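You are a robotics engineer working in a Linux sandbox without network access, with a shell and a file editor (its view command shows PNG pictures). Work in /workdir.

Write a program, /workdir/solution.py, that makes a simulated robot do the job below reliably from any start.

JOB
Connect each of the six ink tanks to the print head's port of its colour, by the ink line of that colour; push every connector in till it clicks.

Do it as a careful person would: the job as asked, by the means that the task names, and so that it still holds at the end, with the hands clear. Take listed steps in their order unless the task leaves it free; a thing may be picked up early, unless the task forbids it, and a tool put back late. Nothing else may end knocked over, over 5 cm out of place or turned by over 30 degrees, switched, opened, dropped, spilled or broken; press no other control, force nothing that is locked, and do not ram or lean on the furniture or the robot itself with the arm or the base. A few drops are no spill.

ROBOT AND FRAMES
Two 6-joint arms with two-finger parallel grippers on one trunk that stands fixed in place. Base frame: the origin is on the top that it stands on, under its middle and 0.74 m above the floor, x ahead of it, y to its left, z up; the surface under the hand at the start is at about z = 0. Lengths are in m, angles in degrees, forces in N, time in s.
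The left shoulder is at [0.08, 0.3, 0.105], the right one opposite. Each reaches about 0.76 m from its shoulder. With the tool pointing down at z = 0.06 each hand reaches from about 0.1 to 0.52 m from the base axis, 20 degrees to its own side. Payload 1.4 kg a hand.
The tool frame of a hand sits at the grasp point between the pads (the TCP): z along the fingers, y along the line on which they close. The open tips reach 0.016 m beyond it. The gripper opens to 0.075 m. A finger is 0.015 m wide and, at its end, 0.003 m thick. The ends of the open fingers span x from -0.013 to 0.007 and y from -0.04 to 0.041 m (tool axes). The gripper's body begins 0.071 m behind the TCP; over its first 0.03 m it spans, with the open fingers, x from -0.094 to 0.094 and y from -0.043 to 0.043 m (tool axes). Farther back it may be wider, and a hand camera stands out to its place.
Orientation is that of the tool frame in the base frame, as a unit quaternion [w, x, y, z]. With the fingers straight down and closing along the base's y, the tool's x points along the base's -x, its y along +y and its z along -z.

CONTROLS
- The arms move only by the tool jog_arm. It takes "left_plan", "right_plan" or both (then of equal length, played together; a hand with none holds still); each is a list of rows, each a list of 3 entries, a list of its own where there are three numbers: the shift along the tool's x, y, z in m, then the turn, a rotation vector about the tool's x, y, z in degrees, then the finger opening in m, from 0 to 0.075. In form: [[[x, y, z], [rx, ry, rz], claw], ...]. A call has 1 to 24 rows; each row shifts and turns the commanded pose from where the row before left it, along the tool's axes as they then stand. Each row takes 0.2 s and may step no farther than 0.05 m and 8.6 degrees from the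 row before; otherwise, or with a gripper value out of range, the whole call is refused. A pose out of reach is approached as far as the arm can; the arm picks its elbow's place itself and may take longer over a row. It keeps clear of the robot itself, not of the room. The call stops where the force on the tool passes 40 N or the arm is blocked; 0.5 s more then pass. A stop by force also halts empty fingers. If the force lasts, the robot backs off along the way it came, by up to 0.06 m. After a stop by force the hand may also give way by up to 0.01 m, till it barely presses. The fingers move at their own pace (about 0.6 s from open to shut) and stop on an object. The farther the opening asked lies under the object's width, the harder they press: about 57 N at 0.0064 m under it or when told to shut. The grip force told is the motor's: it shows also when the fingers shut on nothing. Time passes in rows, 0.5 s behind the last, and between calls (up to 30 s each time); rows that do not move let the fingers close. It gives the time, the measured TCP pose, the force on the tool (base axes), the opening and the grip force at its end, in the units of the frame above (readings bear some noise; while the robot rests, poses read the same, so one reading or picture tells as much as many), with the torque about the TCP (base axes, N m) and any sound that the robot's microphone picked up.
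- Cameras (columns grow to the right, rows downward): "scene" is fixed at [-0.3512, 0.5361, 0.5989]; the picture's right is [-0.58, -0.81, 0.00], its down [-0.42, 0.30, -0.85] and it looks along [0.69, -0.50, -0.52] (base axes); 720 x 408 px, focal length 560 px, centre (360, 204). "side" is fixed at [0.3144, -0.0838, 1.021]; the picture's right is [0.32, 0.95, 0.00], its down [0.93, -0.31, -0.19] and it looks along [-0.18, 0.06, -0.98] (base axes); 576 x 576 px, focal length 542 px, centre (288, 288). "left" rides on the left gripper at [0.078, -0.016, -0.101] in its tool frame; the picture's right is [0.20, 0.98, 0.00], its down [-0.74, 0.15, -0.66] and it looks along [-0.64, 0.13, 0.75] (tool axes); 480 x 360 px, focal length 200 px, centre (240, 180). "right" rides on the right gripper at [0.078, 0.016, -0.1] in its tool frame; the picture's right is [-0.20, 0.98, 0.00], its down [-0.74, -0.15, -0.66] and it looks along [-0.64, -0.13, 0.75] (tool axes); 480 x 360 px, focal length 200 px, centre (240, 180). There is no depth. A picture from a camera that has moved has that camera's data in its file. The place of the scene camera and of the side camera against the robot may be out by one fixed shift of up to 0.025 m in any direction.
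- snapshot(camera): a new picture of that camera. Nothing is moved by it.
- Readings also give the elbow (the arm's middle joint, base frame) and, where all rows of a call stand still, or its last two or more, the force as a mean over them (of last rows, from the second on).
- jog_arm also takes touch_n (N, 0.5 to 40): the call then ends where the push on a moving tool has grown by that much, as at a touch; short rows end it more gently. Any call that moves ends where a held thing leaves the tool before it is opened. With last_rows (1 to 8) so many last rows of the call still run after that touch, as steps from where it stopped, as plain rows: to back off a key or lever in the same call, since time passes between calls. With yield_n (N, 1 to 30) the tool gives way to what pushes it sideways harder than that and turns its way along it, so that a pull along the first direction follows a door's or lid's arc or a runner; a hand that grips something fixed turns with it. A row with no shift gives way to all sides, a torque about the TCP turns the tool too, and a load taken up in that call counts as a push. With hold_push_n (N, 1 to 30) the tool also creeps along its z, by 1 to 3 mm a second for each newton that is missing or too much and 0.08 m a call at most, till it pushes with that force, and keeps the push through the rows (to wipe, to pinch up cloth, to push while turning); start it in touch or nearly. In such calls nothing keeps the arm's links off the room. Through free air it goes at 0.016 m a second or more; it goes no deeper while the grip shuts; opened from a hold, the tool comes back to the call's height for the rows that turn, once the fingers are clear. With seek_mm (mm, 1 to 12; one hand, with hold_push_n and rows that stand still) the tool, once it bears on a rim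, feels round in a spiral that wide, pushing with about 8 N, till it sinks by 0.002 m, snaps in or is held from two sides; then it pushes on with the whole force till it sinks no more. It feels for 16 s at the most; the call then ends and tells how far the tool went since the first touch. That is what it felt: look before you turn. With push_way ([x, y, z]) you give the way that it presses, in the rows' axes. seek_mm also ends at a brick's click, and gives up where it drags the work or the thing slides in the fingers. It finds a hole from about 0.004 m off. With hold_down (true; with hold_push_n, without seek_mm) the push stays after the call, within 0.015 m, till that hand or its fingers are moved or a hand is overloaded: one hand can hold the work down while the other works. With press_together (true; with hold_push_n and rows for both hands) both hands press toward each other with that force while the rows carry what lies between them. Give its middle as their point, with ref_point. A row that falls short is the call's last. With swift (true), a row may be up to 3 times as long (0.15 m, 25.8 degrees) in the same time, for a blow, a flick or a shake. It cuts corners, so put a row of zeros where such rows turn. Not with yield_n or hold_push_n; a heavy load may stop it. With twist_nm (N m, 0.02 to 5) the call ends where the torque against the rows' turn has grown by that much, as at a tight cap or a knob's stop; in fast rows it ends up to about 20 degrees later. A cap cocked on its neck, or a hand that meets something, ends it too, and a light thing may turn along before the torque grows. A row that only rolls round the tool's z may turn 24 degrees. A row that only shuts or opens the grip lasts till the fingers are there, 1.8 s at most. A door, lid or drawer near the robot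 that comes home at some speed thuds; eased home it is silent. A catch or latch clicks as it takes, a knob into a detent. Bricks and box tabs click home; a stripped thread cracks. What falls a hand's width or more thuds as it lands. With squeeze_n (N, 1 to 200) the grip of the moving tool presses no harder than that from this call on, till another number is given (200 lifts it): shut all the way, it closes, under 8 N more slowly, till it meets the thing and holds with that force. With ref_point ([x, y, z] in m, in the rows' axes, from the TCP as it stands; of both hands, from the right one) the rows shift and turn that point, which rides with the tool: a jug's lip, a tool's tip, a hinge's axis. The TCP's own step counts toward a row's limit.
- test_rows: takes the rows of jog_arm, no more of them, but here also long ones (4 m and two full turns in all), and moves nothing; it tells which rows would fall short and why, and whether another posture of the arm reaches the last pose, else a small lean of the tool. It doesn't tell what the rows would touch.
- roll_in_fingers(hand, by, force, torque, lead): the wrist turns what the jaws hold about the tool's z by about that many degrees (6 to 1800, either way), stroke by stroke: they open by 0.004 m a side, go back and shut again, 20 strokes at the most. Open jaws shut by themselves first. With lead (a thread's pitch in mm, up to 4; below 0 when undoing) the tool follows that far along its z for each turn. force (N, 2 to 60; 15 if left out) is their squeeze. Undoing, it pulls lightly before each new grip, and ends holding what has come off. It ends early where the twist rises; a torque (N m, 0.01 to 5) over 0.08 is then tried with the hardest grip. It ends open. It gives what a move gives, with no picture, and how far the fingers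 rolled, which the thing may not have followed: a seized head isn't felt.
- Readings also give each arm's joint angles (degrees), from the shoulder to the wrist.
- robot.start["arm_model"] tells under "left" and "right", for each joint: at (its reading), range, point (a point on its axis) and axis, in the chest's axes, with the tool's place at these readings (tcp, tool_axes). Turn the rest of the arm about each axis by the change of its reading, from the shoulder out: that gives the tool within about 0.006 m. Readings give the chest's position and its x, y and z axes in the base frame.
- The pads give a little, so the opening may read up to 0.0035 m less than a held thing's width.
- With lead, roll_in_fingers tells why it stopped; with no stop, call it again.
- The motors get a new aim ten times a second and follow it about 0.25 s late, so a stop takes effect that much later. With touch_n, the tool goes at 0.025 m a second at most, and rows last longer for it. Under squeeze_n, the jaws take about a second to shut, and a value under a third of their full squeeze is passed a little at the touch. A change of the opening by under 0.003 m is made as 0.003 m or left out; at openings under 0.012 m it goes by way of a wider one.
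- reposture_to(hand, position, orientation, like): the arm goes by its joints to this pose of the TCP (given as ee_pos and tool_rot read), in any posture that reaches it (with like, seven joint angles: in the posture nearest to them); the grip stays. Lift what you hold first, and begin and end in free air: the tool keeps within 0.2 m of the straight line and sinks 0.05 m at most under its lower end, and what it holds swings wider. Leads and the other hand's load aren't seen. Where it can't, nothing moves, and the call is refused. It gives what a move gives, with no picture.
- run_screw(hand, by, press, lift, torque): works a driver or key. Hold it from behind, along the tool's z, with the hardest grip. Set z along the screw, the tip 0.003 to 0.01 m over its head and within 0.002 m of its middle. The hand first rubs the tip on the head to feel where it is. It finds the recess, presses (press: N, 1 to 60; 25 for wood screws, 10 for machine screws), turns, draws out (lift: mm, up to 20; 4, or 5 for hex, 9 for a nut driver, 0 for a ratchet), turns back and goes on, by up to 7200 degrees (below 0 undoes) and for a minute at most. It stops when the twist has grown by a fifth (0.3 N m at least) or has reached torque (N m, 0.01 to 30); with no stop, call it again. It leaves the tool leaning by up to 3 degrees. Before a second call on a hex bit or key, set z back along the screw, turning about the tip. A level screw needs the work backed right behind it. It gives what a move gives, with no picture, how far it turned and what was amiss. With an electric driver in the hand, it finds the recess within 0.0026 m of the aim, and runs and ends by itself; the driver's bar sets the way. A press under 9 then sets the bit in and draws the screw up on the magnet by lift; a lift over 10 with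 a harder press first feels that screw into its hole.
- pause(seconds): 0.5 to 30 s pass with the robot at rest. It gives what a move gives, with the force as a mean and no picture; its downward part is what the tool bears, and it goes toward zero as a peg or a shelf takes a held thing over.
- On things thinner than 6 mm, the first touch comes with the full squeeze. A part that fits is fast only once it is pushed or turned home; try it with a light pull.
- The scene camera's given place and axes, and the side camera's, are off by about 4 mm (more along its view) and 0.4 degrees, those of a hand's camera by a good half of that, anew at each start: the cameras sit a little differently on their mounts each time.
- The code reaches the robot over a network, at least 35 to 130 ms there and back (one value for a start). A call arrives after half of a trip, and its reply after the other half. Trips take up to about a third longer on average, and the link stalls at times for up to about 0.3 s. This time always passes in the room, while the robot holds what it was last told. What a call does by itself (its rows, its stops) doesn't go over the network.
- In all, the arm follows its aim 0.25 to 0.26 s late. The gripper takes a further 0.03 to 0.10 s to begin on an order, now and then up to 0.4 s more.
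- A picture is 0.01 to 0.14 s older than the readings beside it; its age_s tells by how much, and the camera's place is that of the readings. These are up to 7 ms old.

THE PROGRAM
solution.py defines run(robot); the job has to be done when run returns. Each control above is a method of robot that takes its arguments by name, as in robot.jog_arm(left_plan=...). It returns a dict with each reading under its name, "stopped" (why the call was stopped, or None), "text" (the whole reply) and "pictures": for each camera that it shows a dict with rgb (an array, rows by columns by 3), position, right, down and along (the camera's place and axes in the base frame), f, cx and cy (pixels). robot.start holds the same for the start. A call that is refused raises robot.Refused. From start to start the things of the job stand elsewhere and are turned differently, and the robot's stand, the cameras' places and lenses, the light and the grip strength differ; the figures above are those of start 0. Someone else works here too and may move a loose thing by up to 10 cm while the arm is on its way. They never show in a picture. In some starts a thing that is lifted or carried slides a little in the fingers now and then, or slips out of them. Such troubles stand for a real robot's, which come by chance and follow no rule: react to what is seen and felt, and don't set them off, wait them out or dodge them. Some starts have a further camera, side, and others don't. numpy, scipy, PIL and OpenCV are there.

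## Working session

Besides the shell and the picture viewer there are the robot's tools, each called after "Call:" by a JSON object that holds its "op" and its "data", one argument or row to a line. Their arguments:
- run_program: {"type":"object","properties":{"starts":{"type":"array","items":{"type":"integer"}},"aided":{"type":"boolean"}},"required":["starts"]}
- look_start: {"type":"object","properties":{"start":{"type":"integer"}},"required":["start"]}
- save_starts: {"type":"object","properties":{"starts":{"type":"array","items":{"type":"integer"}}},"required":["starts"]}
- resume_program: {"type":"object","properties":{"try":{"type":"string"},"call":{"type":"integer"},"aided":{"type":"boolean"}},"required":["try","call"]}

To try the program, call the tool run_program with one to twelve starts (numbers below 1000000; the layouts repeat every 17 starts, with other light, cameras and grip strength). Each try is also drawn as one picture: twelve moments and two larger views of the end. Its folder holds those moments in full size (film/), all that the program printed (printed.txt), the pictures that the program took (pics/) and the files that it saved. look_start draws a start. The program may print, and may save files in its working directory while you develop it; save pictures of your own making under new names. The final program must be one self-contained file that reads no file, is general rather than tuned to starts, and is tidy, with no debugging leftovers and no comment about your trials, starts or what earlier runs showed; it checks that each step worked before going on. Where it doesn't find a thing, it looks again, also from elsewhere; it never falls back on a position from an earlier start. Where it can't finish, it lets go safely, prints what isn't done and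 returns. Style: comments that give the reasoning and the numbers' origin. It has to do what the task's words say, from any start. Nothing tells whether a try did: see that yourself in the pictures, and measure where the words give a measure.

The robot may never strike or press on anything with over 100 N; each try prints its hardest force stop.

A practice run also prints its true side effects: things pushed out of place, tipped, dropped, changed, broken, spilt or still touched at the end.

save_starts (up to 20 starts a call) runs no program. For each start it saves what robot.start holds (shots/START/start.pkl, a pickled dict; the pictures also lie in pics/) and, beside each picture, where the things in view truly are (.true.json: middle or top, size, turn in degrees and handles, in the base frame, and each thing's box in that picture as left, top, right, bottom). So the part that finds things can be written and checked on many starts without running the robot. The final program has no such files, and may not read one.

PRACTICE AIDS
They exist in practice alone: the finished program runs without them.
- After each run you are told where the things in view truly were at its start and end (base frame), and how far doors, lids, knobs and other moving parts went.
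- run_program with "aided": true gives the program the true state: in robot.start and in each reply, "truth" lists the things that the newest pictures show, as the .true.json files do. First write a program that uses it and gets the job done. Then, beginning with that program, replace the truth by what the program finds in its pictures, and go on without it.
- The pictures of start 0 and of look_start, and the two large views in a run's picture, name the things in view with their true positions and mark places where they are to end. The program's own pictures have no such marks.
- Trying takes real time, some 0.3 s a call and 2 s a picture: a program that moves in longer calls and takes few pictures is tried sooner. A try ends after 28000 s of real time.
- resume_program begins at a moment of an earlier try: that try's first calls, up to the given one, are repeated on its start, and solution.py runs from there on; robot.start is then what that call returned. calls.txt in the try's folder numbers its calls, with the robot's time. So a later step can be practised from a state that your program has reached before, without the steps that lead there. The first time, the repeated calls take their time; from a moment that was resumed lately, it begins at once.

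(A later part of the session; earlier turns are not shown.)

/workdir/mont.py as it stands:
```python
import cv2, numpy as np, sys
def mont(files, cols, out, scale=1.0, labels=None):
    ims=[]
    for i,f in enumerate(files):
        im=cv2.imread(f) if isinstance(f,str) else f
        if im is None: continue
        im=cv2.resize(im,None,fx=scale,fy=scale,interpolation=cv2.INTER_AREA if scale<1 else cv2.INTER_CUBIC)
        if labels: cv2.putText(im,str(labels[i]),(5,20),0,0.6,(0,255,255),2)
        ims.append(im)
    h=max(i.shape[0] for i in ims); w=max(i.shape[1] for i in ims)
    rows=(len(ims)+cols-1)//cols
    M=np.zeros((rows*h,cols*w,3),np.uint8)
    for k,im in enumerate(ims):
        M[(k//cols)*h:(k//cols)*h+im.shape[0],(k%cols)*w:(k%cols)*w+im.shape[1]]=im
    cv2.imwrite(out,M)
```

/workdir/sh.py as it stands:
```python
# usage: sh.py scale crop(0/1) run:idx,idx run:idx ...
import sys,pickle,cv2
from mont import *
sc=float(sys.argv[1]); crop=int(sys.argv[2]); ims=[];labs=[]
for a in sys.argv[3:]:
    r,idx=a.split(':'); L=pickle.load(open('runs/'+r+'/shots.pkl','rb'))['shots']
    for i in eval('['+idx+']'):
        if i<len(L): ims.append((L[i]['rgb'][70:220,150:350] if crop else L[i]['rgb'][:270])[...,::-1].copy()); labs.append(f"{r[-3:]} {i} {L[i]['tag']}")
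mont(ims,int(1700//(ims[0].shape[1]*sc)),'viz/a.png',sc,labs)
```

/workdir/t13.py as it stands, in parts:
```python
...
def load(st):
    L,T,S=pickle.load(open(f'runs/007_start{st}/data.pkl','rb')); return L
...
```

Call:
{"op": "run_program", "data": {
  "starts": [136,137,138,140,141,143,145,146,147,148,149,152]
}}

```text
start 136: the program ran to its end; ended at 1034 s after 744 calls; force stops 0; side effects: none; picture: runs/018_start136/film.png
truly, at the start (base frame, m): yellow ink line middle [0.166, -0.05, 0.003]; yellow connector middle [0.118, 0.198, 0.008], turned 11.0 degrees; yellow connector middle [0.215, -0.299, 0.008], turned 11.0 degrees; green ink line middle [0.22, 0.143, 0.003]; green connector middle [0.213, 0.395, 0.008], turned 2.0 degrees; green connector middle [0.227, -0.11, 0.008], turned 2.0 degrees; cyan ink line middle [0.28, -0.091, 0.003]; cyan connector middle [0.308, 0.157, 0.008], turned -17.0 degrees; cyan connector middle [0.29, -0.344, 0.008], turned 4.0 degrees; orange ink line middle [0.253, 0.029, 0.003]; orange connector middle [0.261, 0.282, 0.008], turned -1.0 degrees; orange connector middle [0.245, -0.223, 0.008], turned -2.0 degrees; black ink line middle [0.325, -0.034, 0.003]; black connector middle [0.319, 0.219, 0.008], turned 2.0 degrees; black connector middle [0.332, -0.287, 0.008], turned 1.0 degrees; magenta ink line middle [0.346, 0.053, 0.003]
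truly, at the end (base frame, m): yellow ink line middle [0.34, 0.0, 0.025]; yellow connector middle [0.428, 0.188, 0.04], turned -90.0 degrees; yellow connector middle [0.428, -0.188, 0.04], turned 89.0 degrees; green ink line middle [0.314, -0.093, 0.018]; green connector middle [0.428, 0.05, 0.04], turned -89.0 degrees; green connector middle [0.428, -0.234, 0.04], turned 90.0 degrees; cyan ink line middle [0.341, 0.092, 0.024]; cyan connector middle [0.428, 0.28, 0.04], turned -90.0 degrees; cyan connector middle [0.428, -0.096, 0.04], turned 89.0 degrees; orange ink line middle [0.341, -0.092, 0.023]; orange connector middle [0.428, 0.096, 0.04], turned -89.0 degrees; orange connector middle [0.428, -0.28, 0.04], turned 89.0 degrees; black ink line middle [0.316, 0.003, 0.014]; black connector middle [0.428, 0.142, 0.04], turned -90.0 degrees; black connector middle [0.428, -0.142, 0.04], turned 90.0 degrees; magenta ink line middle [0.315, 0.087, 0.016]
All twelve connectors are home.

start 137: the program ran to its end; ended at 949 s after 672 calls; force stops 0; side effects: none; picture: runs/018_start137/film.png
truly, at the start (base frame, m): yellow ink line middle [0.164, -0.073, 0.003]; yellow connector middle [0.18, 0.179, 0.008], turned -4.0 degrees; yellow connector middle [0.147, -0.326, 0.008], turned -4.0 degrees; green ink line middle [0.339, 0.146, 0.004]; green connector middle [0.322, 0.398, 0.008], turned 4.0 degrees; green connector middle [0.372, -0.104, 0.008], turned 14.0 degrees; cyan ink line middle [0.255, 0.087, 0.003]; cyan connector middle [0.266, 0.34, 0.008], turned -3.0 degrees; cyan connector middle [0.244, -0.165, 0.008], turned -3.0 degrees; orange ink line middle [0.292, 0.008, 0.004]; orange connector middle [0.279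, 0.26, 0.008], turned 3.0 degrees; orange connector middle [0.303, -0.243, 0.008], turned -6.0 degrees; black ink line middle [0.292, -0.051, 0.003]; black connector middle [0.325, 0.2, 0.008], turned -7.0 degrees; black connector middle [0.266, -0.301, 0.008], turned 0.0 degrees; magenta ink line middle [0.347, 0.019, 0.003]
truly, at the end (base frame, m): yellow ink line middle [0.34, 0.0, 0.027]; yellow connector middle [0.428, 0.188, 0.04], turned -90.0 degrees; yellow connector middle [0.428, -0.188, 0.04], turned 91.0 degrees; green ink line middle [0.342, -0.058, 0.018]; green connector middle [0.428, 0.05, 0.04], turned -90.0 degrees; green connector middle [0.428, -0.234, 0.04], turned 90.0 degrees; cyan ink line middle [0.345, 0.084, 0.02]; cyan connector middle [0.428, 0.28, 0.04], turned -89.0 degrees; cyan connector middle [0.428, -0.096, 0.04], turned 90.0 degrees; orange ink line middle [0.342, -0.093, 0.022]; orange connector middle [0.428, 0.096, 0.04], turned -89.0 degrees; orange connector middle [0.428, -0.28, 0.04], turned 90.0 degrees; black ink line middle [0.315, 0.001, 0.016]; black connector middle [0.428, 0.142, 0.04], turned -90.0 degrees; black connector middle [0.428, -0.142, 0.04], turned 90.0 degrees; magenta ink line middle [0.315, 0.087, 0.015]
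All twelve connectors are home.

start 138: the program ran to its end; ended at 978 s after 739 calls; force stops 0; side effects: none; picture: runs/018_start138/film.png
truly, at the start (base frame, m): yellow ink line middle [0.205, -0.174, 0.004]; yellow connector middle [0.192, 0.078, 0.008], turned 0.0 degrees; yellow connector middle [0.205, -0.426, 0.008], turned 1.0 degrees; green ink line middle [0.209, -0.006, 0.003]; green connector middle [0.236, 0.244, 0.008], turned -2.0 degrees; green connector middle [0.164, -0.252, 0.008], turned 0.0 degrees; cyan ink line middle [0.268, -0.154, 0.003]; cyan connector middle [0.246, 0.098, 0.008], turned 5.0 degrees; cyan connector middle [0.291, -0.406, 0.008], turned 5.0 degrees; orange ink line middle [0.292, 0.025, 0.003]; orange connector middle [0.302, 0.278, 0.008], turned -2.0 degrees; orange connector middle [0.282, -0.227, 0.008], turned -2.0 degrees; black ink line middle [0.339, -0.107, 0.003]; black connector middle [0.32, 0.145, 0.008], turned 4.0 degrees; black connector middle [0.36, -0.359, 0.008], turned 7.0 degrees; magenta ink line middle [0.359, -0.013, 0.003]
truly, at the end (base frame, m): yellow ink line middle [0.34, -0.051, 0.026]; yellow connector middle [0.428, 0.138, 0.04], turned -89.0 degrees; yellow connector middle [0.428, -0.238, 0.04], turned 90.0 degrees; green ink line middle [0.315, -0.137, 0.017]; green connector middle [0.428, 0.0, 0.04], turned -90.0 degrees; green connector middle [0.428, -0.284, 0.04], turned 90.0 degrees; cyan ink line middle [0.343, 0.044, 0.023]; cyan connector middle [0.428, 0.23, 0.04], turned -89.0 degrees; cyan connector middle [0.428, -0.146, 0.04], turned 89.0 degrees; orange ink line middle [0.346, -0.136, 0.022]; orange connector middle [0.428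, 0.046, 0.04], turned -89.0 degrees; orange connector middle [0.428, -0.33, 0.04], turned 89.0 degrees; black ink line middle [0.323, -0.033, 0.019]; black connector middle [0.428, 0.092, 0.04], turned -90.0 degrees; black connector middle [0.428, -0.192, 0.04], turned 90.0 degrees; magenta ink line middle [0.316, 0.038, 0.014]
All twelve connectors are home.

start 140: the program ran to its end; ended at 884 s after 651 calls; force stops 0; side effects: none; picture: runs/018_start140/film.png
truly, at the start (base frame, m): yellow ink line middle [0.176, -0.165, 0.003]; yellow connector middle [0.173, 0.088, 0.008], turned 1.0 degrees; yellow connector middle [0.18, -0.418, 0.008], turned 1.0 degrees; green ink line middle [0.194, -0.022, 0.003]; green connector middle [0.168, 0.23, 0.008], turned 6.0 degrees; green connector middle [0.219, -0.274, 0.008], turned 6.0 degrees; cyan ink line middle [0.26, -0.106, 0.003]; cyan connector middle [0.27, 0.146, 0.008], turned -9.0 degrees; cyan connector middle [0.259, -0.359, 0.008], turned -1.0 degrees; orange ink line middle [0.276, 0.008, 0.003]; orange connector middle [0.251, 0.26, 0.008], turned 6.0 degrees; orange connector middle [0.3, -0.244, 0.008], turned 6.0 degrees; black ink line middle [0.337, -0.064, 0.003]; black connector middle [0.332, 0.189, 0.008], turned 1.0 degrees; black connector middle [0.341, -0.317, 0.008], turned 1.0 degrees; magenta ink line middle [0.373, -0.025, 0.003]
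truly, at the end (base frame, m): yellow ink line middle [0.34, -0.051, 0.028]; yellow connector middle [0.428, 0.138, 0.04], turned -89.0 degrees; yellow connector middle [0.428, -0.238, 0.04], turned 89.0 degrees; green ink line middle [0.314, -0.144, 0.018]; green connector middle [0.428, 0.0, 0.04], turned -90.0 degrees; green connector middle [0.428, -0.284, 0.04], turned 90.0 degrees; cyan ink line middle [0.346, 0.036, 0.027]; cyan connector middle [0.428, 0.23, 0.041], turned 6.0 degrees; cyan connector middle [0.428, -0.146, 0.04], turned -92.0 degrees; orange ink line middle [0.341, -0.14, 0.024]; orange connector middle [0.428, 0.046, 0.04], turned -89.0 degrees; orange connector middle [0.428, -0.33, 0.04], turned 90.0 degrees; black ink line middle [0.315, -0.05, 0.014]; black connector middle [0.428, 0.092, 0.04], turned -90.0 degrees; black connector middle [0.428, -0.192, 0.04], turned 90.0 degrees; magenta ink line middle [0.315, 0.048, 0.016]
All twelve connectors are home.

start 141: the program ran to its end; ended at 971 s after 713 calls; force stops 0; side effects: none; picture: runs/018_start141/film.png
truly, at the start (base frame, m): yellow ink line middle [0.168, 0.081, 0.003]; yellow connector middle [0.148, 0.333, 0.008], turned 5.0 degrees; yellow connector middle [0.188, -0.172, 0.008], turned 5.0 degrees; green ink line middle [0.213, -0.033, 0.003]; green connector middle [0.211, 0.22, 0.008], turned 0.0 degrees; green connector middle [0.214, -0.286, 0.008], turned 0.0 degrees; cyan ink line middle [0.264, -0.074, 0.003]; cyan connector middle [0.267, 0.179, 0.008], turned -1.0 degrees; cyan connector middle [0.261, -0.327, 0.008], turned -1.0 degrees; orange ink line middle [0.305, 0.046, 0.003]; orange connector middle [0.332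, 0.297, 0.008], turned -6.0 degrees; orange connector middle [0.279, -0.206, 0.008], turned -6.0 degrees; black ink line middle [0.324, -0.053, 0.003]; black connector middle [0.335, 0.2, 0.008], turned -3.0 degrees; black connector middle [0.313, -0.306, 0.008], turned -3.0 degrees; magenta ink line middle [0.371, -0.042, 0.003]
truly, at the end (base frame, m): yellow ink line middle [0.34, -0.001, 0.027]; yellow connector middle [0.428, 0.188, 0.041], turned -90.0 degrees; yellow connector middle [0.428, -0.188, 0.04], turned 90.0 degrees; green ink line middle [0.314, -0.09, 0.017]; green connector middle [0.428, 0.05, 0.04], turned -90.0 degrees; green connector middle [0.428, -0.234, 0.04], turned 90.0 degrees; cyan ink line middle [0.34, 0.092, 0.026]; cyan connector middle [0.428, 0.28, 0.04], turned -89.0 degrees; cyan connector middle [0.428, -0.096, 0.04], turned 90.0 degrees; orange ink line middle [0.341, -0.091, 0.023]; orange connector middle [0.428, 0.096, 0.04], turned -89.0 degrees; orange connector middle [0.428, -0.28, 0.04], turned 90.0 degrees; black ink line middle [0.317, 0.006, 0.015]; black connector middle [0.428, 0.142, 0.04], turned -90.0 degrees; black connector middle [0.428, -0.142, 0.04], turned 90.0 degrees; magenta ink line middle [0.316, 0.085, 0.015]
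All twelve connectors are home.

start 143: the program ran to its end; ended at 1069 s after 757 calls; force stops 0; side effects: none; picture: runs/018_start143/film.png
truly, at the start (base frame, m): yellow ink line middle [0.187, -0.034, 0.003]; yellow connector middle [0.194, 0.219, 0.008], turned -1.0 degrees; yellow connector middle [0.181, -0.287, 0.008], turned -1.0 degrees; green ink line middle [0.213, 0.073, 0.003]; green connector middle [0.22, 0.325, 0.008], turned -2.0 degrees; green connector middle [0.206, -0.18, 0.008], turned -2.0 degrees; cyan ink line middle [0.262, -0.042, 0.003]; cyan connector middle [0.242, 0.21, 0.008], turned 5.0 degrees; cyan connector middle [0.282, -0.294, 0.008], turned 5.0 degrees; orange ink line middle [0.287, 0.128, 0.003]; orange connector middle [0.289, 0.381, 0.008], turned -1.0 degrees; orange connector middle [0.284, -0.125, 0.008], turned -1.0 degrees; black ink line middle [0.328, 0.093, 0.003]; black connector middle [0.33, 0.346, 0.008], turned 0.0 degrees; black connector middle [0.326, -0.16, 0.008], turned 0.0 degrees; magenta ink line middle [0.372, 0.066, 0.003]
truly, at the end (base frame, m): yellow ink line middle [0.344, 0.04, 0.027]; yellow connector middle [0.428, 0.238, 0.04], turned -89.0 degrees; yellow connector middle [0.428, -0.138, 0.04], turned 90.0 degrees; green ink line middle [0.315, -0.039, 0.018]; green connector middle [0.428, 0.1, 0.04], turned -90.0 degrees; green connector middle [0.428, -0.184, 0.04], turned 90.0 degrees; cyan ink line middle [0.34, 0.142, 0.023]; cyan connector middle [0.428, 0.33, 0.04], turned -89.0 degrees; cyan connector middle [0.428, -0.046, 0.04], turned 89.0 degrees; orange ink line middle [0.342, -0.04, 0.023]; orange connector middle [0.428,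 0.146, 0.04], turned -89.0 degrees; orange connector middle [0.428, -0.23, 0.04], turned 89.0 degrees; black ink line middle [0.316, 0.051, 0.014]; black connector middle [0.428, 0.192, 0.04], turned -90.0 degrees; black connector middle [0.428, -0.092, 0.04], turned 90.0 degrees; magenta ink line middle [0.316, 0.14, 0.015]
All twelve connectors are home.

start 145: the program ran to its end; ended at 993 s after 712 calls; force stops 0; side effects: none; picture: runs/018_start145/film.png
truly, at the start (base frame, m): yellow ink line middle [0.177, 0.094, 0.003]; yellow connector middle [0.186, 0.347, 0.008], turned -1.0 degrees; yellow connector middle [0.147, -0.156, 0.008], turned -14.0 degrees; green ink line middle [0.195, -0.006, 0.003]; green connector middle [0.217, 0.246, 0.008], turned -5.0 degrees; green connector middle [0.171, -0.257, 0.008], turned -9.0 degrees; cyan ink line middle [0.255, 0.094, 0.003]; cyan connector middle [0.265, 0.347, 0.008], turned -2.0 degrees; cyan connector middle [0.244, -0.159, 0.008], turned -2.0 degrees; orange ink line middle [0.302, 0.049, 0.003]; orange connector middle [0.298, 0.302, 0.008], turned 1.0 degrees; orange connector middle [0.305, -0.204, 0.008], turned 1.0 degrees; black ink line middle [0.34, -0.028, 0.003]; black connector middle [0.314, 0.223, 0.008], turned 6.0 degrees; black connector middle [0.367, -0.28, 0.008], turned 6.0 degrees; magenta ink line middle [0.365, 0.107, 0.003]
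truly, at the end (base frame, m): yellow ink line middle [0.34, 0.05, 0.026]; yellow connector middle [0.428, 0.238, 0.04], turned -89.0 degrees; yellow connector middle [0.428, -0.138, 0.04], turned 90.0 degrees; green ink line middle [0.314, -0.04, 0.017]; green connector middle [0.428, 0.1, 0.04], turned -90.0 degrees; green connector middle [0.428, -0.184, 0.04], turned 90.0 degrees; cyan ink line middle [0.343, 0.141, 0.022]; cyan connector middle [0.428, 0.33, 0.04], turned -90.0 degrees; cyan connector middle [0.428, -0.046, 0.04], turned 89.0 degrees; orange ink line middle [0.342, -0.036, 0.021]; orange connector middle [0.428, 0.146, 0.04], turned -89.0 degrees; orange connector middle [0.428, -0.23, 0.04], turned 89.0 degrees; black ink line middle [0.327, 0.073, 0.019]; black connector middle [0.428, 0.192, 0.04], turned -90.0 degrees; black connector middle [0.428, -0.092, 0.04], turned 90.0 degrees; magenta ink line middle [0.319, 0.149, 0.016]
All twelve connectors are home.

start 146: the program ran to its end; ended at 931 s after 703 calls; force stops 0; side effects: none; picture: runs/018_start146/film.png
truly, at the start (base frame, m): yellow ink line middle [0.158, -0.185, 0.003]; yellow connector middle [0.161, 0.068, 0.008], turned -1.0 degrees; yellow connector middle [0.154, -0.438, 0.008], turned -1.0 degrees; green ink line middle [0.202, -0.067, 0.003]; green connector middle [0.189, 0.186, 0.008], turned 3.0 degrees; green connector middle [0.215, -0.319, 0.008], turned 2.0 degrees; cyan ink line middle [0.243, -0.148, 0.003]; cyan connector middle [0.269, 0.104, 0.008], turned -6.0 degrees; cyan connector middle [0.217, -0.399, 0.008], turned -7.0 degrees; orange ink line middle [0.288, -0.029, 0.004]; orange connector middle [0.295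, 0.223, 0.008], turned -2.0 degrees; orange connector middle [0.308, -0.279, 0.008], turned 2.0 degrees; black ink line middle [0.305, -0.162, 0.003]; black connector middle [0.328, 0.088, 0.008], turned 3.0 degrees; black connector middle [0.282, -0.413, 0.008], turned -5.0 degrees; magenta ink line middle [0.368, -0.162, 0.003]
truly, at the end (base frame, m): yellow ink line middle [0.339, -0.1, 0.024]; yellow connector middle [0.428, 0.088, 0.04], turned -90.0 degrees; yellow connector middle [0.428, -0.288, 0.04], turned 90.0 degrees; green ink line middle [0.314, -0.19, 0.018]; green connector middle [0.428, -0.05, 0.04], turned -90.0 degrees; green connector middle [0.428, -0.334, 0.04], turned 90.0 degrees; cyan ink line middle [0.344, -0.01, 0.02]; cyan connector middle [0.428, 0.18, 0.04], turned -90.0 degrees; cyan connector middle [0.428, -0.196, 0.04], turned 90.0 degrees; orange ink line middle [0.344, -0.184, 0.022]; orange connector middle [0.428, -0.004, 0.04], turned -90.0 degrees; orange connector middle [0.428, -0.38, 0.04], turned 90.0 degrees; black ink line middle [0.325, -0.125, 0.017]; black connector middle [0.428, 0.042, 0.04], turned -90.0 degrees; black connector middle [0.428, -0.242, 0.04], turned 90.0 degrees; magenta ink line middle [0.317, -0.008, 0.013]
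All twelve connectors are home.

start 147: the program ran to its end; ended at 860 s after 658 calls; force stops 0; side effects: none; picture: runs/018_start147/film.png
truly, at the start (base frame, m): yellow ink line middle [0.17, 0.06, 0.003]; yellow connector middle [0.159, 0.312, 0.008], turned 3.0 degrees; yellow connector middle [0.181, -0.193, 0.008], turned 3.0 degrees; green ink line middle [0.219, 0.151, 0.003]; green connector middle [0.215, 0.404, 0.008], turned 1.0 degrees; green connector middle [0.223, -0.102, 0.008], turned 1.0 degrees; cyan ink line middle [0.269, 0.011, 0.003]; cyan connector middle [0.243, 0.262, 0.008], turned 6.0 degrees; cyan connector middle [0.296, -0.241, 0.008], turned 6.0 degrees; orange ink line middle [0.296, 0.196, 0.003]; orange connector middle [0.28, 0.449, 0.008], turned 4.0 degrees; orange connector middle [0.312, -0.056, 0.008], turned 4.0 degrees; black ink line middle [0.341, -0.021, 0.005]; black connector middle [0.358, 0.229, 0.008], turned 5.0 degrees; black connector middle [0.371, -0.261, 0.008], turned 29.0 degrees; magenta ink line middle [0.345, 0.132, 0.003]
truly, at the end (base frame, m): yellow ink line middle [0.34, 0.1, 0.025]; yellow connector middle [0.428, 0.288, 0.04], turned -90.0 degrees; yellow connector middle [0.428, -0.088, 0.04], turned 89.0 degrees; green ink line middle [0.325, 0.018, 0.019]; green connector middle [0.428, 0.15, 0.04], turned -90.0 degrees; green connector middle [0.428, -0.134, 0.04], turned 90.0 degrees; cyan ink line middle [0.341, 0.191, 0.022]; cyan connector middle [0.428, 0.38, 0.04], turned -89.0 degrees; cyan connector middle [0.428, 0.004, 0.04], turned 89.0 degrees; orange ink line middle [0.338, 0.007, 0.025]; orange connector middle [0.428, 0.196,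 0.041], turned -90.0 degrees; orange connector middle [0.428, -0.18, 0.04], turned 90.0 degrees; black ink line middle [0.316, 0.099, 0.015]; black connector middle [0.428, 0.242, 0.04], turned -89.0 degrees; black connector middle [0.428, -0.042, 0.04], turned 89.0 degrees; magenta ink line middle [0.314, 0.189, 0.016]
All twelve connectors are home.

start 148: the program ran to its end; ended at 824 s after 624 calls; force stops 0; side effects: none; picture: runs/018_start148/film.png
truly, at the start (base frame, m): yellow ink line middle [0.151, -0.253, 0.003]; yellow connector middle [0.199, -0.004, 0.008], turned -11.0 degrees; yellow connector middle [0.102, -0.501, 0.008], turned -11.0 degrees; green ink line middle [0.214, -0.112, 0.003]; green connector middle [0.207, 0.141, 0.008], turned 2.0 degrees; green connector middle [0.222, -0.365, 0.008], turned 2.0 degrees; cyan ink line middle [0.297, -0.296, 0.003]; cyan connector middle [0.261, -0.046, 0.008], turned 4.0 degrees; cyan connector middle [0.333, -0.546, 0.008], turned 8.0 degrees; orange ink line middle [0.277, -0.19, 0.004]; orange connector middle [0.271, 0.062, 0.008], turned 5.0 degrees; orange connector middle [0.295, -0.438, 0.008], turned 20.0 degrees; black ink line middle [0.315, -0.279, 0.004]; black connector middle [0.339, -0.028, 0.008], turned -1.0 degrees; black connector middle [0.278, -0.527, 0.008], turned -1.0 degrees; magenta ink line middle [0.356, -0.189, 0.003]
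truly, at the end (base frame, m): yellow ink line middle [0.344, -0.203, 0.028]; yellow connector middle [0.428, -0.012, 0.04], turned -90.0 degrees; yellow connector middle [0.428, -0.388, 0.04], turned 90.0 degrees; green ink line middle [0.336, -0.271, 0.021]; green connector middle [0.428, -0.15, 0.04], turned -90.0 degrees; green connector middle [0.428, -0.434, 0.04], turned 90.0 degrees; cyan ink line middle [0.342, -0.117, 0.024]; cyan connector middle [0.428, 0.08, 0.04], turned -89.0 degrees; cyan connector middle [0.428, -0.296, 0.04], turned 89.0 degrees; orange ink line middle [0.34, -0.291, 0.022]; orange connector middle [0.428, -0.104, 0.04], turned -90.0 degrees; orange connector middle [0.428, -0.48, 0.04], turned 135.0 degrees; black ink line middle [0.327, -0.182, 0.019]; black connector middle [0.428, -0.058, 0.04], turned -90.0 degrees; black connector middle [0.428, -0.342, 0.04], turned 90.0 degrees; magenta ink line middle [0.318, -0.097, 0.015]
All twelve connectors are home.

start 149: the program ran to its end; ended at 977 s after 736 calls; force stops 0; side effects: none; picture: runs/018_start149/film.png
truly, at the start (base frame, m): yellow ink line middle [0.173, 0.097, 0.003]; yellow connector middle [0.162, 0.35, 0.008], turned 3.0 degrees; yellow connector middle [0.184, -0.156, 0.008], turned 3.0 degrees; green ink line middle [0.237, 0.074, 0.003]; green connector middle [0.238, 0.327, 0.008], turned 0.0 degrees; green connector middle [0.237, -0.179, 0.008], turned 0.0 degrees; cyan ink line middle [0.309, -0.107, 0.004]; cyan connector middle [0.275, 0.141, 0.008], turned -2.0 degrees; cyan connector middle [0.346, -0.356, 0.008], turned 5.0 degrees; orange ink line middle [0.283, 0.04, 0.003]; orange connector middle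 [0.288, 0.293, 0.008], turned -1.0 degrees; orange connector middle [0.277, -0.213, 0.008], turned -1.0 degrees; black ink line middle [0.308, -0.059, 0.003]; black connector middle [0.326, 0.193, 0.008], turned 0.0 degrees; black connector middle [0.286, -0.311, 0.008], turned -1.0 degrees; magenta ink line middle [0.344, 0.017, 0.003]
truly, at the end (base frame, m): yellow ink line middle [0.347, 0.004, 0.024]; yellow connector middle [0.428, 0.188, 0.04], turned -90.0 degrees; yellow connector middle [0.428, -0.188, 0.04], turned 90.0 degrees; green ink line middle [0.314, -0.091, 0.017]; green connector middle [0.428, 0.05, 0.04], turned -90.0 degrees; green connector middle [0.428, -0.234, 0.04], turned 90.0 degrees; cyan ink line middle [0.354, 0.075, 0.028]; cyan connector middle [0.428, 0.28, 0.04], turned 111.0 degrees; cyan connector middle [0.428, -0.096, 0.04], turned 90.0 degrees; orange ink line middle [0.344, -0.089, 0.019]; orange connector middle [0.428, 0.096, 0.04], turned -89.0 degrees; orange connector middle [0.428, -0.28, 0.04], turned 89.0 degrees; black ink line middle [0.32, 0.02, 0.016]; black connector middle [0.428, 0.142, 0.04], turned -90.0 degrees; black connector middle [0.428, -0.142, 0.04], turned 89.0 degrees; magenta ink line middle [0.316, 0.101, 0.014]
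All twelve connectors are home.

start 152: the program ran to its end; ended at 895 s after 631 calls; force stops 0; side effects: none; picture: runs/018_start152/film.png
truly, at the start (base frame, m): yellow ink line middle [0.152, 0.142, 0.003]; yellow connector middle [0.163, 0.395, 0.008], turned -2.0 degrees; yellow connector middle [0.142, -0.111, 0.008], turned -2.0 degrees; green ink line middle [0.226, 0.102, 0.003]; green connector middle [0.222, 0.355, 0.008], turned 1.0 degrees; green connector middle [0.231, -0.151, 0.008], turned 1.0 degrees; cyan ink line middle [0.278, 0.16, 0.003]; cyan connector middle [0.291, 0.413, 0.008], turned -3.0 degrees; cyan connector middle [0.264, -0.093, 0.008], turned -3.0 degrees; orange ink line middle [0.294, 0.08, 0.003]; orange connector middle [0.297, 0.333, 0.008], turned -2.0 degrees; orange connector middle [0.288, -0.173, 0.008], turned -4.0 degrees; black ink line middle [0.316, -0.024, 0.003]; black connector middle [0.33, 0.228, 0.008], turned -3.0 degrees; black connector middle [0.301, -0.277, 0.008], turned -4.0 degrees; magenta ink line middle [0.359, 0.086, 0.003]
truly, at the end (base frame, m): yellow ink line middle [0.34, 0.051, 0.027]; yellow connector middle [0.428, 0.238, 0.04], turned -90.0 degrees; yellow connector middle [0.428, -0.138, 0.04], turned 90.0 degrees; green ink line middle [0.314, -0.042, 0.018]; green connector middle [0.428, 0.1, 0.04], turned -90.0 degrees; green connector middle [0.428, -0.184, 0.04], turned 90.0 degrees; cyan ink line middle [0.342, 0.141, 0.022]; cyan connector middle [0.428, 0.33, 0.04], turned -90.0 degrees; cyan connector middle [0.428, -0.046, 0.04], turned 90.0 degrees; orange ink line middle [0.34, -0.039, 0.023]; orange connector middle [0.428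, 0.146, 0.04], turned -89.0 degrees; orange connector middle [0.428, -0.23, 0.04], turned 89.0 degrees; black ink line middle [0.316, 0.054, 0.014]; black connector middle [0.428, 0.192, 0.04], turned -90.0 degrees; black connector middle [0.428, -0.092, 0.04], turned 90.0 degrees; magenta ink line middle [0.315, 0.14, 0.016]
All twelve connectors are home.
```

```bash
cd /workdir && cp -r src src_v6 && cp solution.py v6_solution.py; for d in runs/018_*; do echo $d $(grep -c snap $d/dev.txt) $(grep -c PLUGGED $d/dev.txt) $(grep -c ' choose' $d/dev.txt) snag $(grep -c SNAG $d/dev.txt) run $(grep -c runaway $d/dev.txt) lost $(grep -c 'lost it' $d/dev.txt) nf $(grep -c 'NOT FOUND' $d/dev.txt) $(grep 'seat' $d/dev.txt | awk '{printf "%d ", $4}'); done; python3 lg.py runs/018_* | grep -v -E "OK$|^boxes|^seat|move .* g1[345]\.[0-9] ~[0-9] ~[0-9] d-?[0-9]\.[0-9]?$" | cut -c1-250; python3 - <<'E'
import pickle
for r in ('140','148','149'):
    L=pickle.load(open(f'runs/018_start{r}/shots.pkl','rb'))['shots']
    print(r,[i for i,s in enumerate(L) if s['tag']=='final'])
E
```

```text
runs/018_start136 12 12 15 snag 0 run 0 lost 0 nf 0 0 0 0 1 0 0 -2 -1 1 0 1 0
runs/018_start137 12 12 14 snag 0 run 0 lost 0 nf 0 -1 0 -1 1 0 -1 -1 0 0 -1 -2 -2
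runs/018_start138 12 12 18 snag 0 run 0 lost 0 nf 0 -1 0 0 1 0 0 0 0 1 0 1 -1
runs/018_start140 12 12 13 snag 0 run 0 lost 0 nf 0 -3 0 0 2 0 1 0 0 1 0 0 1
runs/018_start141 12 12 15 snag 0 run 0 lost 0 nf 0 -2 -1 -3 1 -1 0 -2 -1 0 -1 0 -1
runs/018_start143 12 12 18 snag 0 run 0 lost 0 nf 0 0 0 -2 1 0 0 -1 0 1 0 1 0
runs/018_start145 12 12 16 snag 0 run 0 lost 0 nf 0 0 0 -1 1 1 0 0 0 2 -1 1 -1
runs/018_start146 12 12 15 snag 0 run 0 lost 0 nf 0 -1 0 -1 1 0 0 -1 0 1 -1 0 0
runs/018_start147 12 12 14 snag 0 run 0 lost 0 nf 0 0 0 0 1 -2 0 0 0 1 0 1 -1
runs/018_start148 12 12 12 snag 0 run 0 lost 0 nf 0 -1 0 -2 1 0 -3 -1 -1 0 -1 0 0
runs/018_start149 12 12 16 snag 0 run 0 lost 0 nf 0 -1 1 0 1 0 0 0 -1 1 -1 0 1
runs/018_start152 12 12 14 snag 0 run 0 lost 0 nf 0 -1 0 -1 1 0 0 -1 0 1 0 -1 0
== runs/018_start136
== runs/018_start137
== runs/018_start138
magenta 1 plug rank 0.0 cost 1.7 [0.377 -0.235] -70 ('r', ([0., 43.])) tg 0.0 t 490 # 53 |sT 3.0 <not possible>
green 1 pull rank 0.0 cost 12.0 [0.128 -0.330] -93 tg 0.0 t 802 # 76
pull green [0.128 -0.330 0.007] ('left', ([180., 40.]), ([0.138, -0.240, 0.002]), 86, ([0.057, 0.093, 0.])) d1.4 d2.8 g0.7
green 1 pull rank 1.0 cost 14.5 [0.139 -0.343] -91 tg 0.0 t 828 # 78
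pull green [0.139 -0.343 0.007] ('left', ([180., 40.]), ([0.140, -0.247 , 0.002]), 70, ([0.048, 0.098, 0.])) d-0.1 d3. g1.7 ~10
== runs/018_start140
== runs/018_start141
== runs/018_start143
yellow 0 plug rank 0.0 cost 0.0 [0.282 0.299] 83 ('l', ([0., 43.])) tg 0.0 t 820 # 69 |sT 6.5 <not possible>
yellow 0 plug rank 1.0 cost 4.8 [0.277 0.295] 90 ('l', ([-8., 43.])) tg 0.0 t 887 # 74 |sT 0.7 d8.3 d7.5
yellow 0 move rank 2.0 cost 6.6 [0.279 0.292] 93 ('l', ([0., 0.])) (([0.22 , 0.232]), 30) tg 0.0 t 918 # 77 |sT 1.1 d-0.3 d1.1 g14.8 ~4 ~3 d0.9S
== runs/018_start145
green 1 move rank 0.0 cost 4.4 [0.162 -0.285] -104 ('r', ([180., -15.])) (([0.26 , -0.315]), -75) tg 0.0 t 841 # 80 |sF 19.8
== runs/018_start146
yellow 1 pull rank 0.0 cost 12.0 [0.163 -0.308] -104 tg 0.0 t 773 # 69
pull yellow [0.163 -0.308 0.007] ('right', ([0., 0.]), ([0.178 , -0.247, 0.002]), 78, ([0.067, 0.086, 0.])) d0.3 d1.7 g1.8 ~5
== runs/018_start147
yellow 0 move rank 0.5 cost 3.8 [0.179 0.288] 99 ('l', ([180., 0.])) (([0.24 , 0.318]), 75) tg 0.0 t 612 # 62 |sT 12.8 d-0.1 d1.5 g14.2 ~3 ~4 d-0.5S
== runs/018_start148
== runs/018_start149
yellow 0 move rank 1.4 cost 3.3 [0.171 0.343] 91 ('l', ([0., 0.])) (([0.2 , 0.373]), 90) tg 0.0 t 423 # 46 |sT 2.4 d-0. d1.2 g13.9 ~16 ~3 d-0.
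== runs/018_start152
yellow 0 move rank 0.0 cost 5.5 [0.173 0.252] 103 ('l', ([180., -15.])) (([0.32 , 0.282]), 60) tg 0.0 t 767 # 68 |sT 13.2 <not possible>
140 [74, 75, 76, 77]
148 [81, 82, 83, 84]
149 [86, 87, 88, 89]
```

```bash
cd /workdir && python3 sh.py 1.15 0 018_start140:74,76 018_start148:84 018_start149:86 018_start143:75,76
```

```text
(no output)
```

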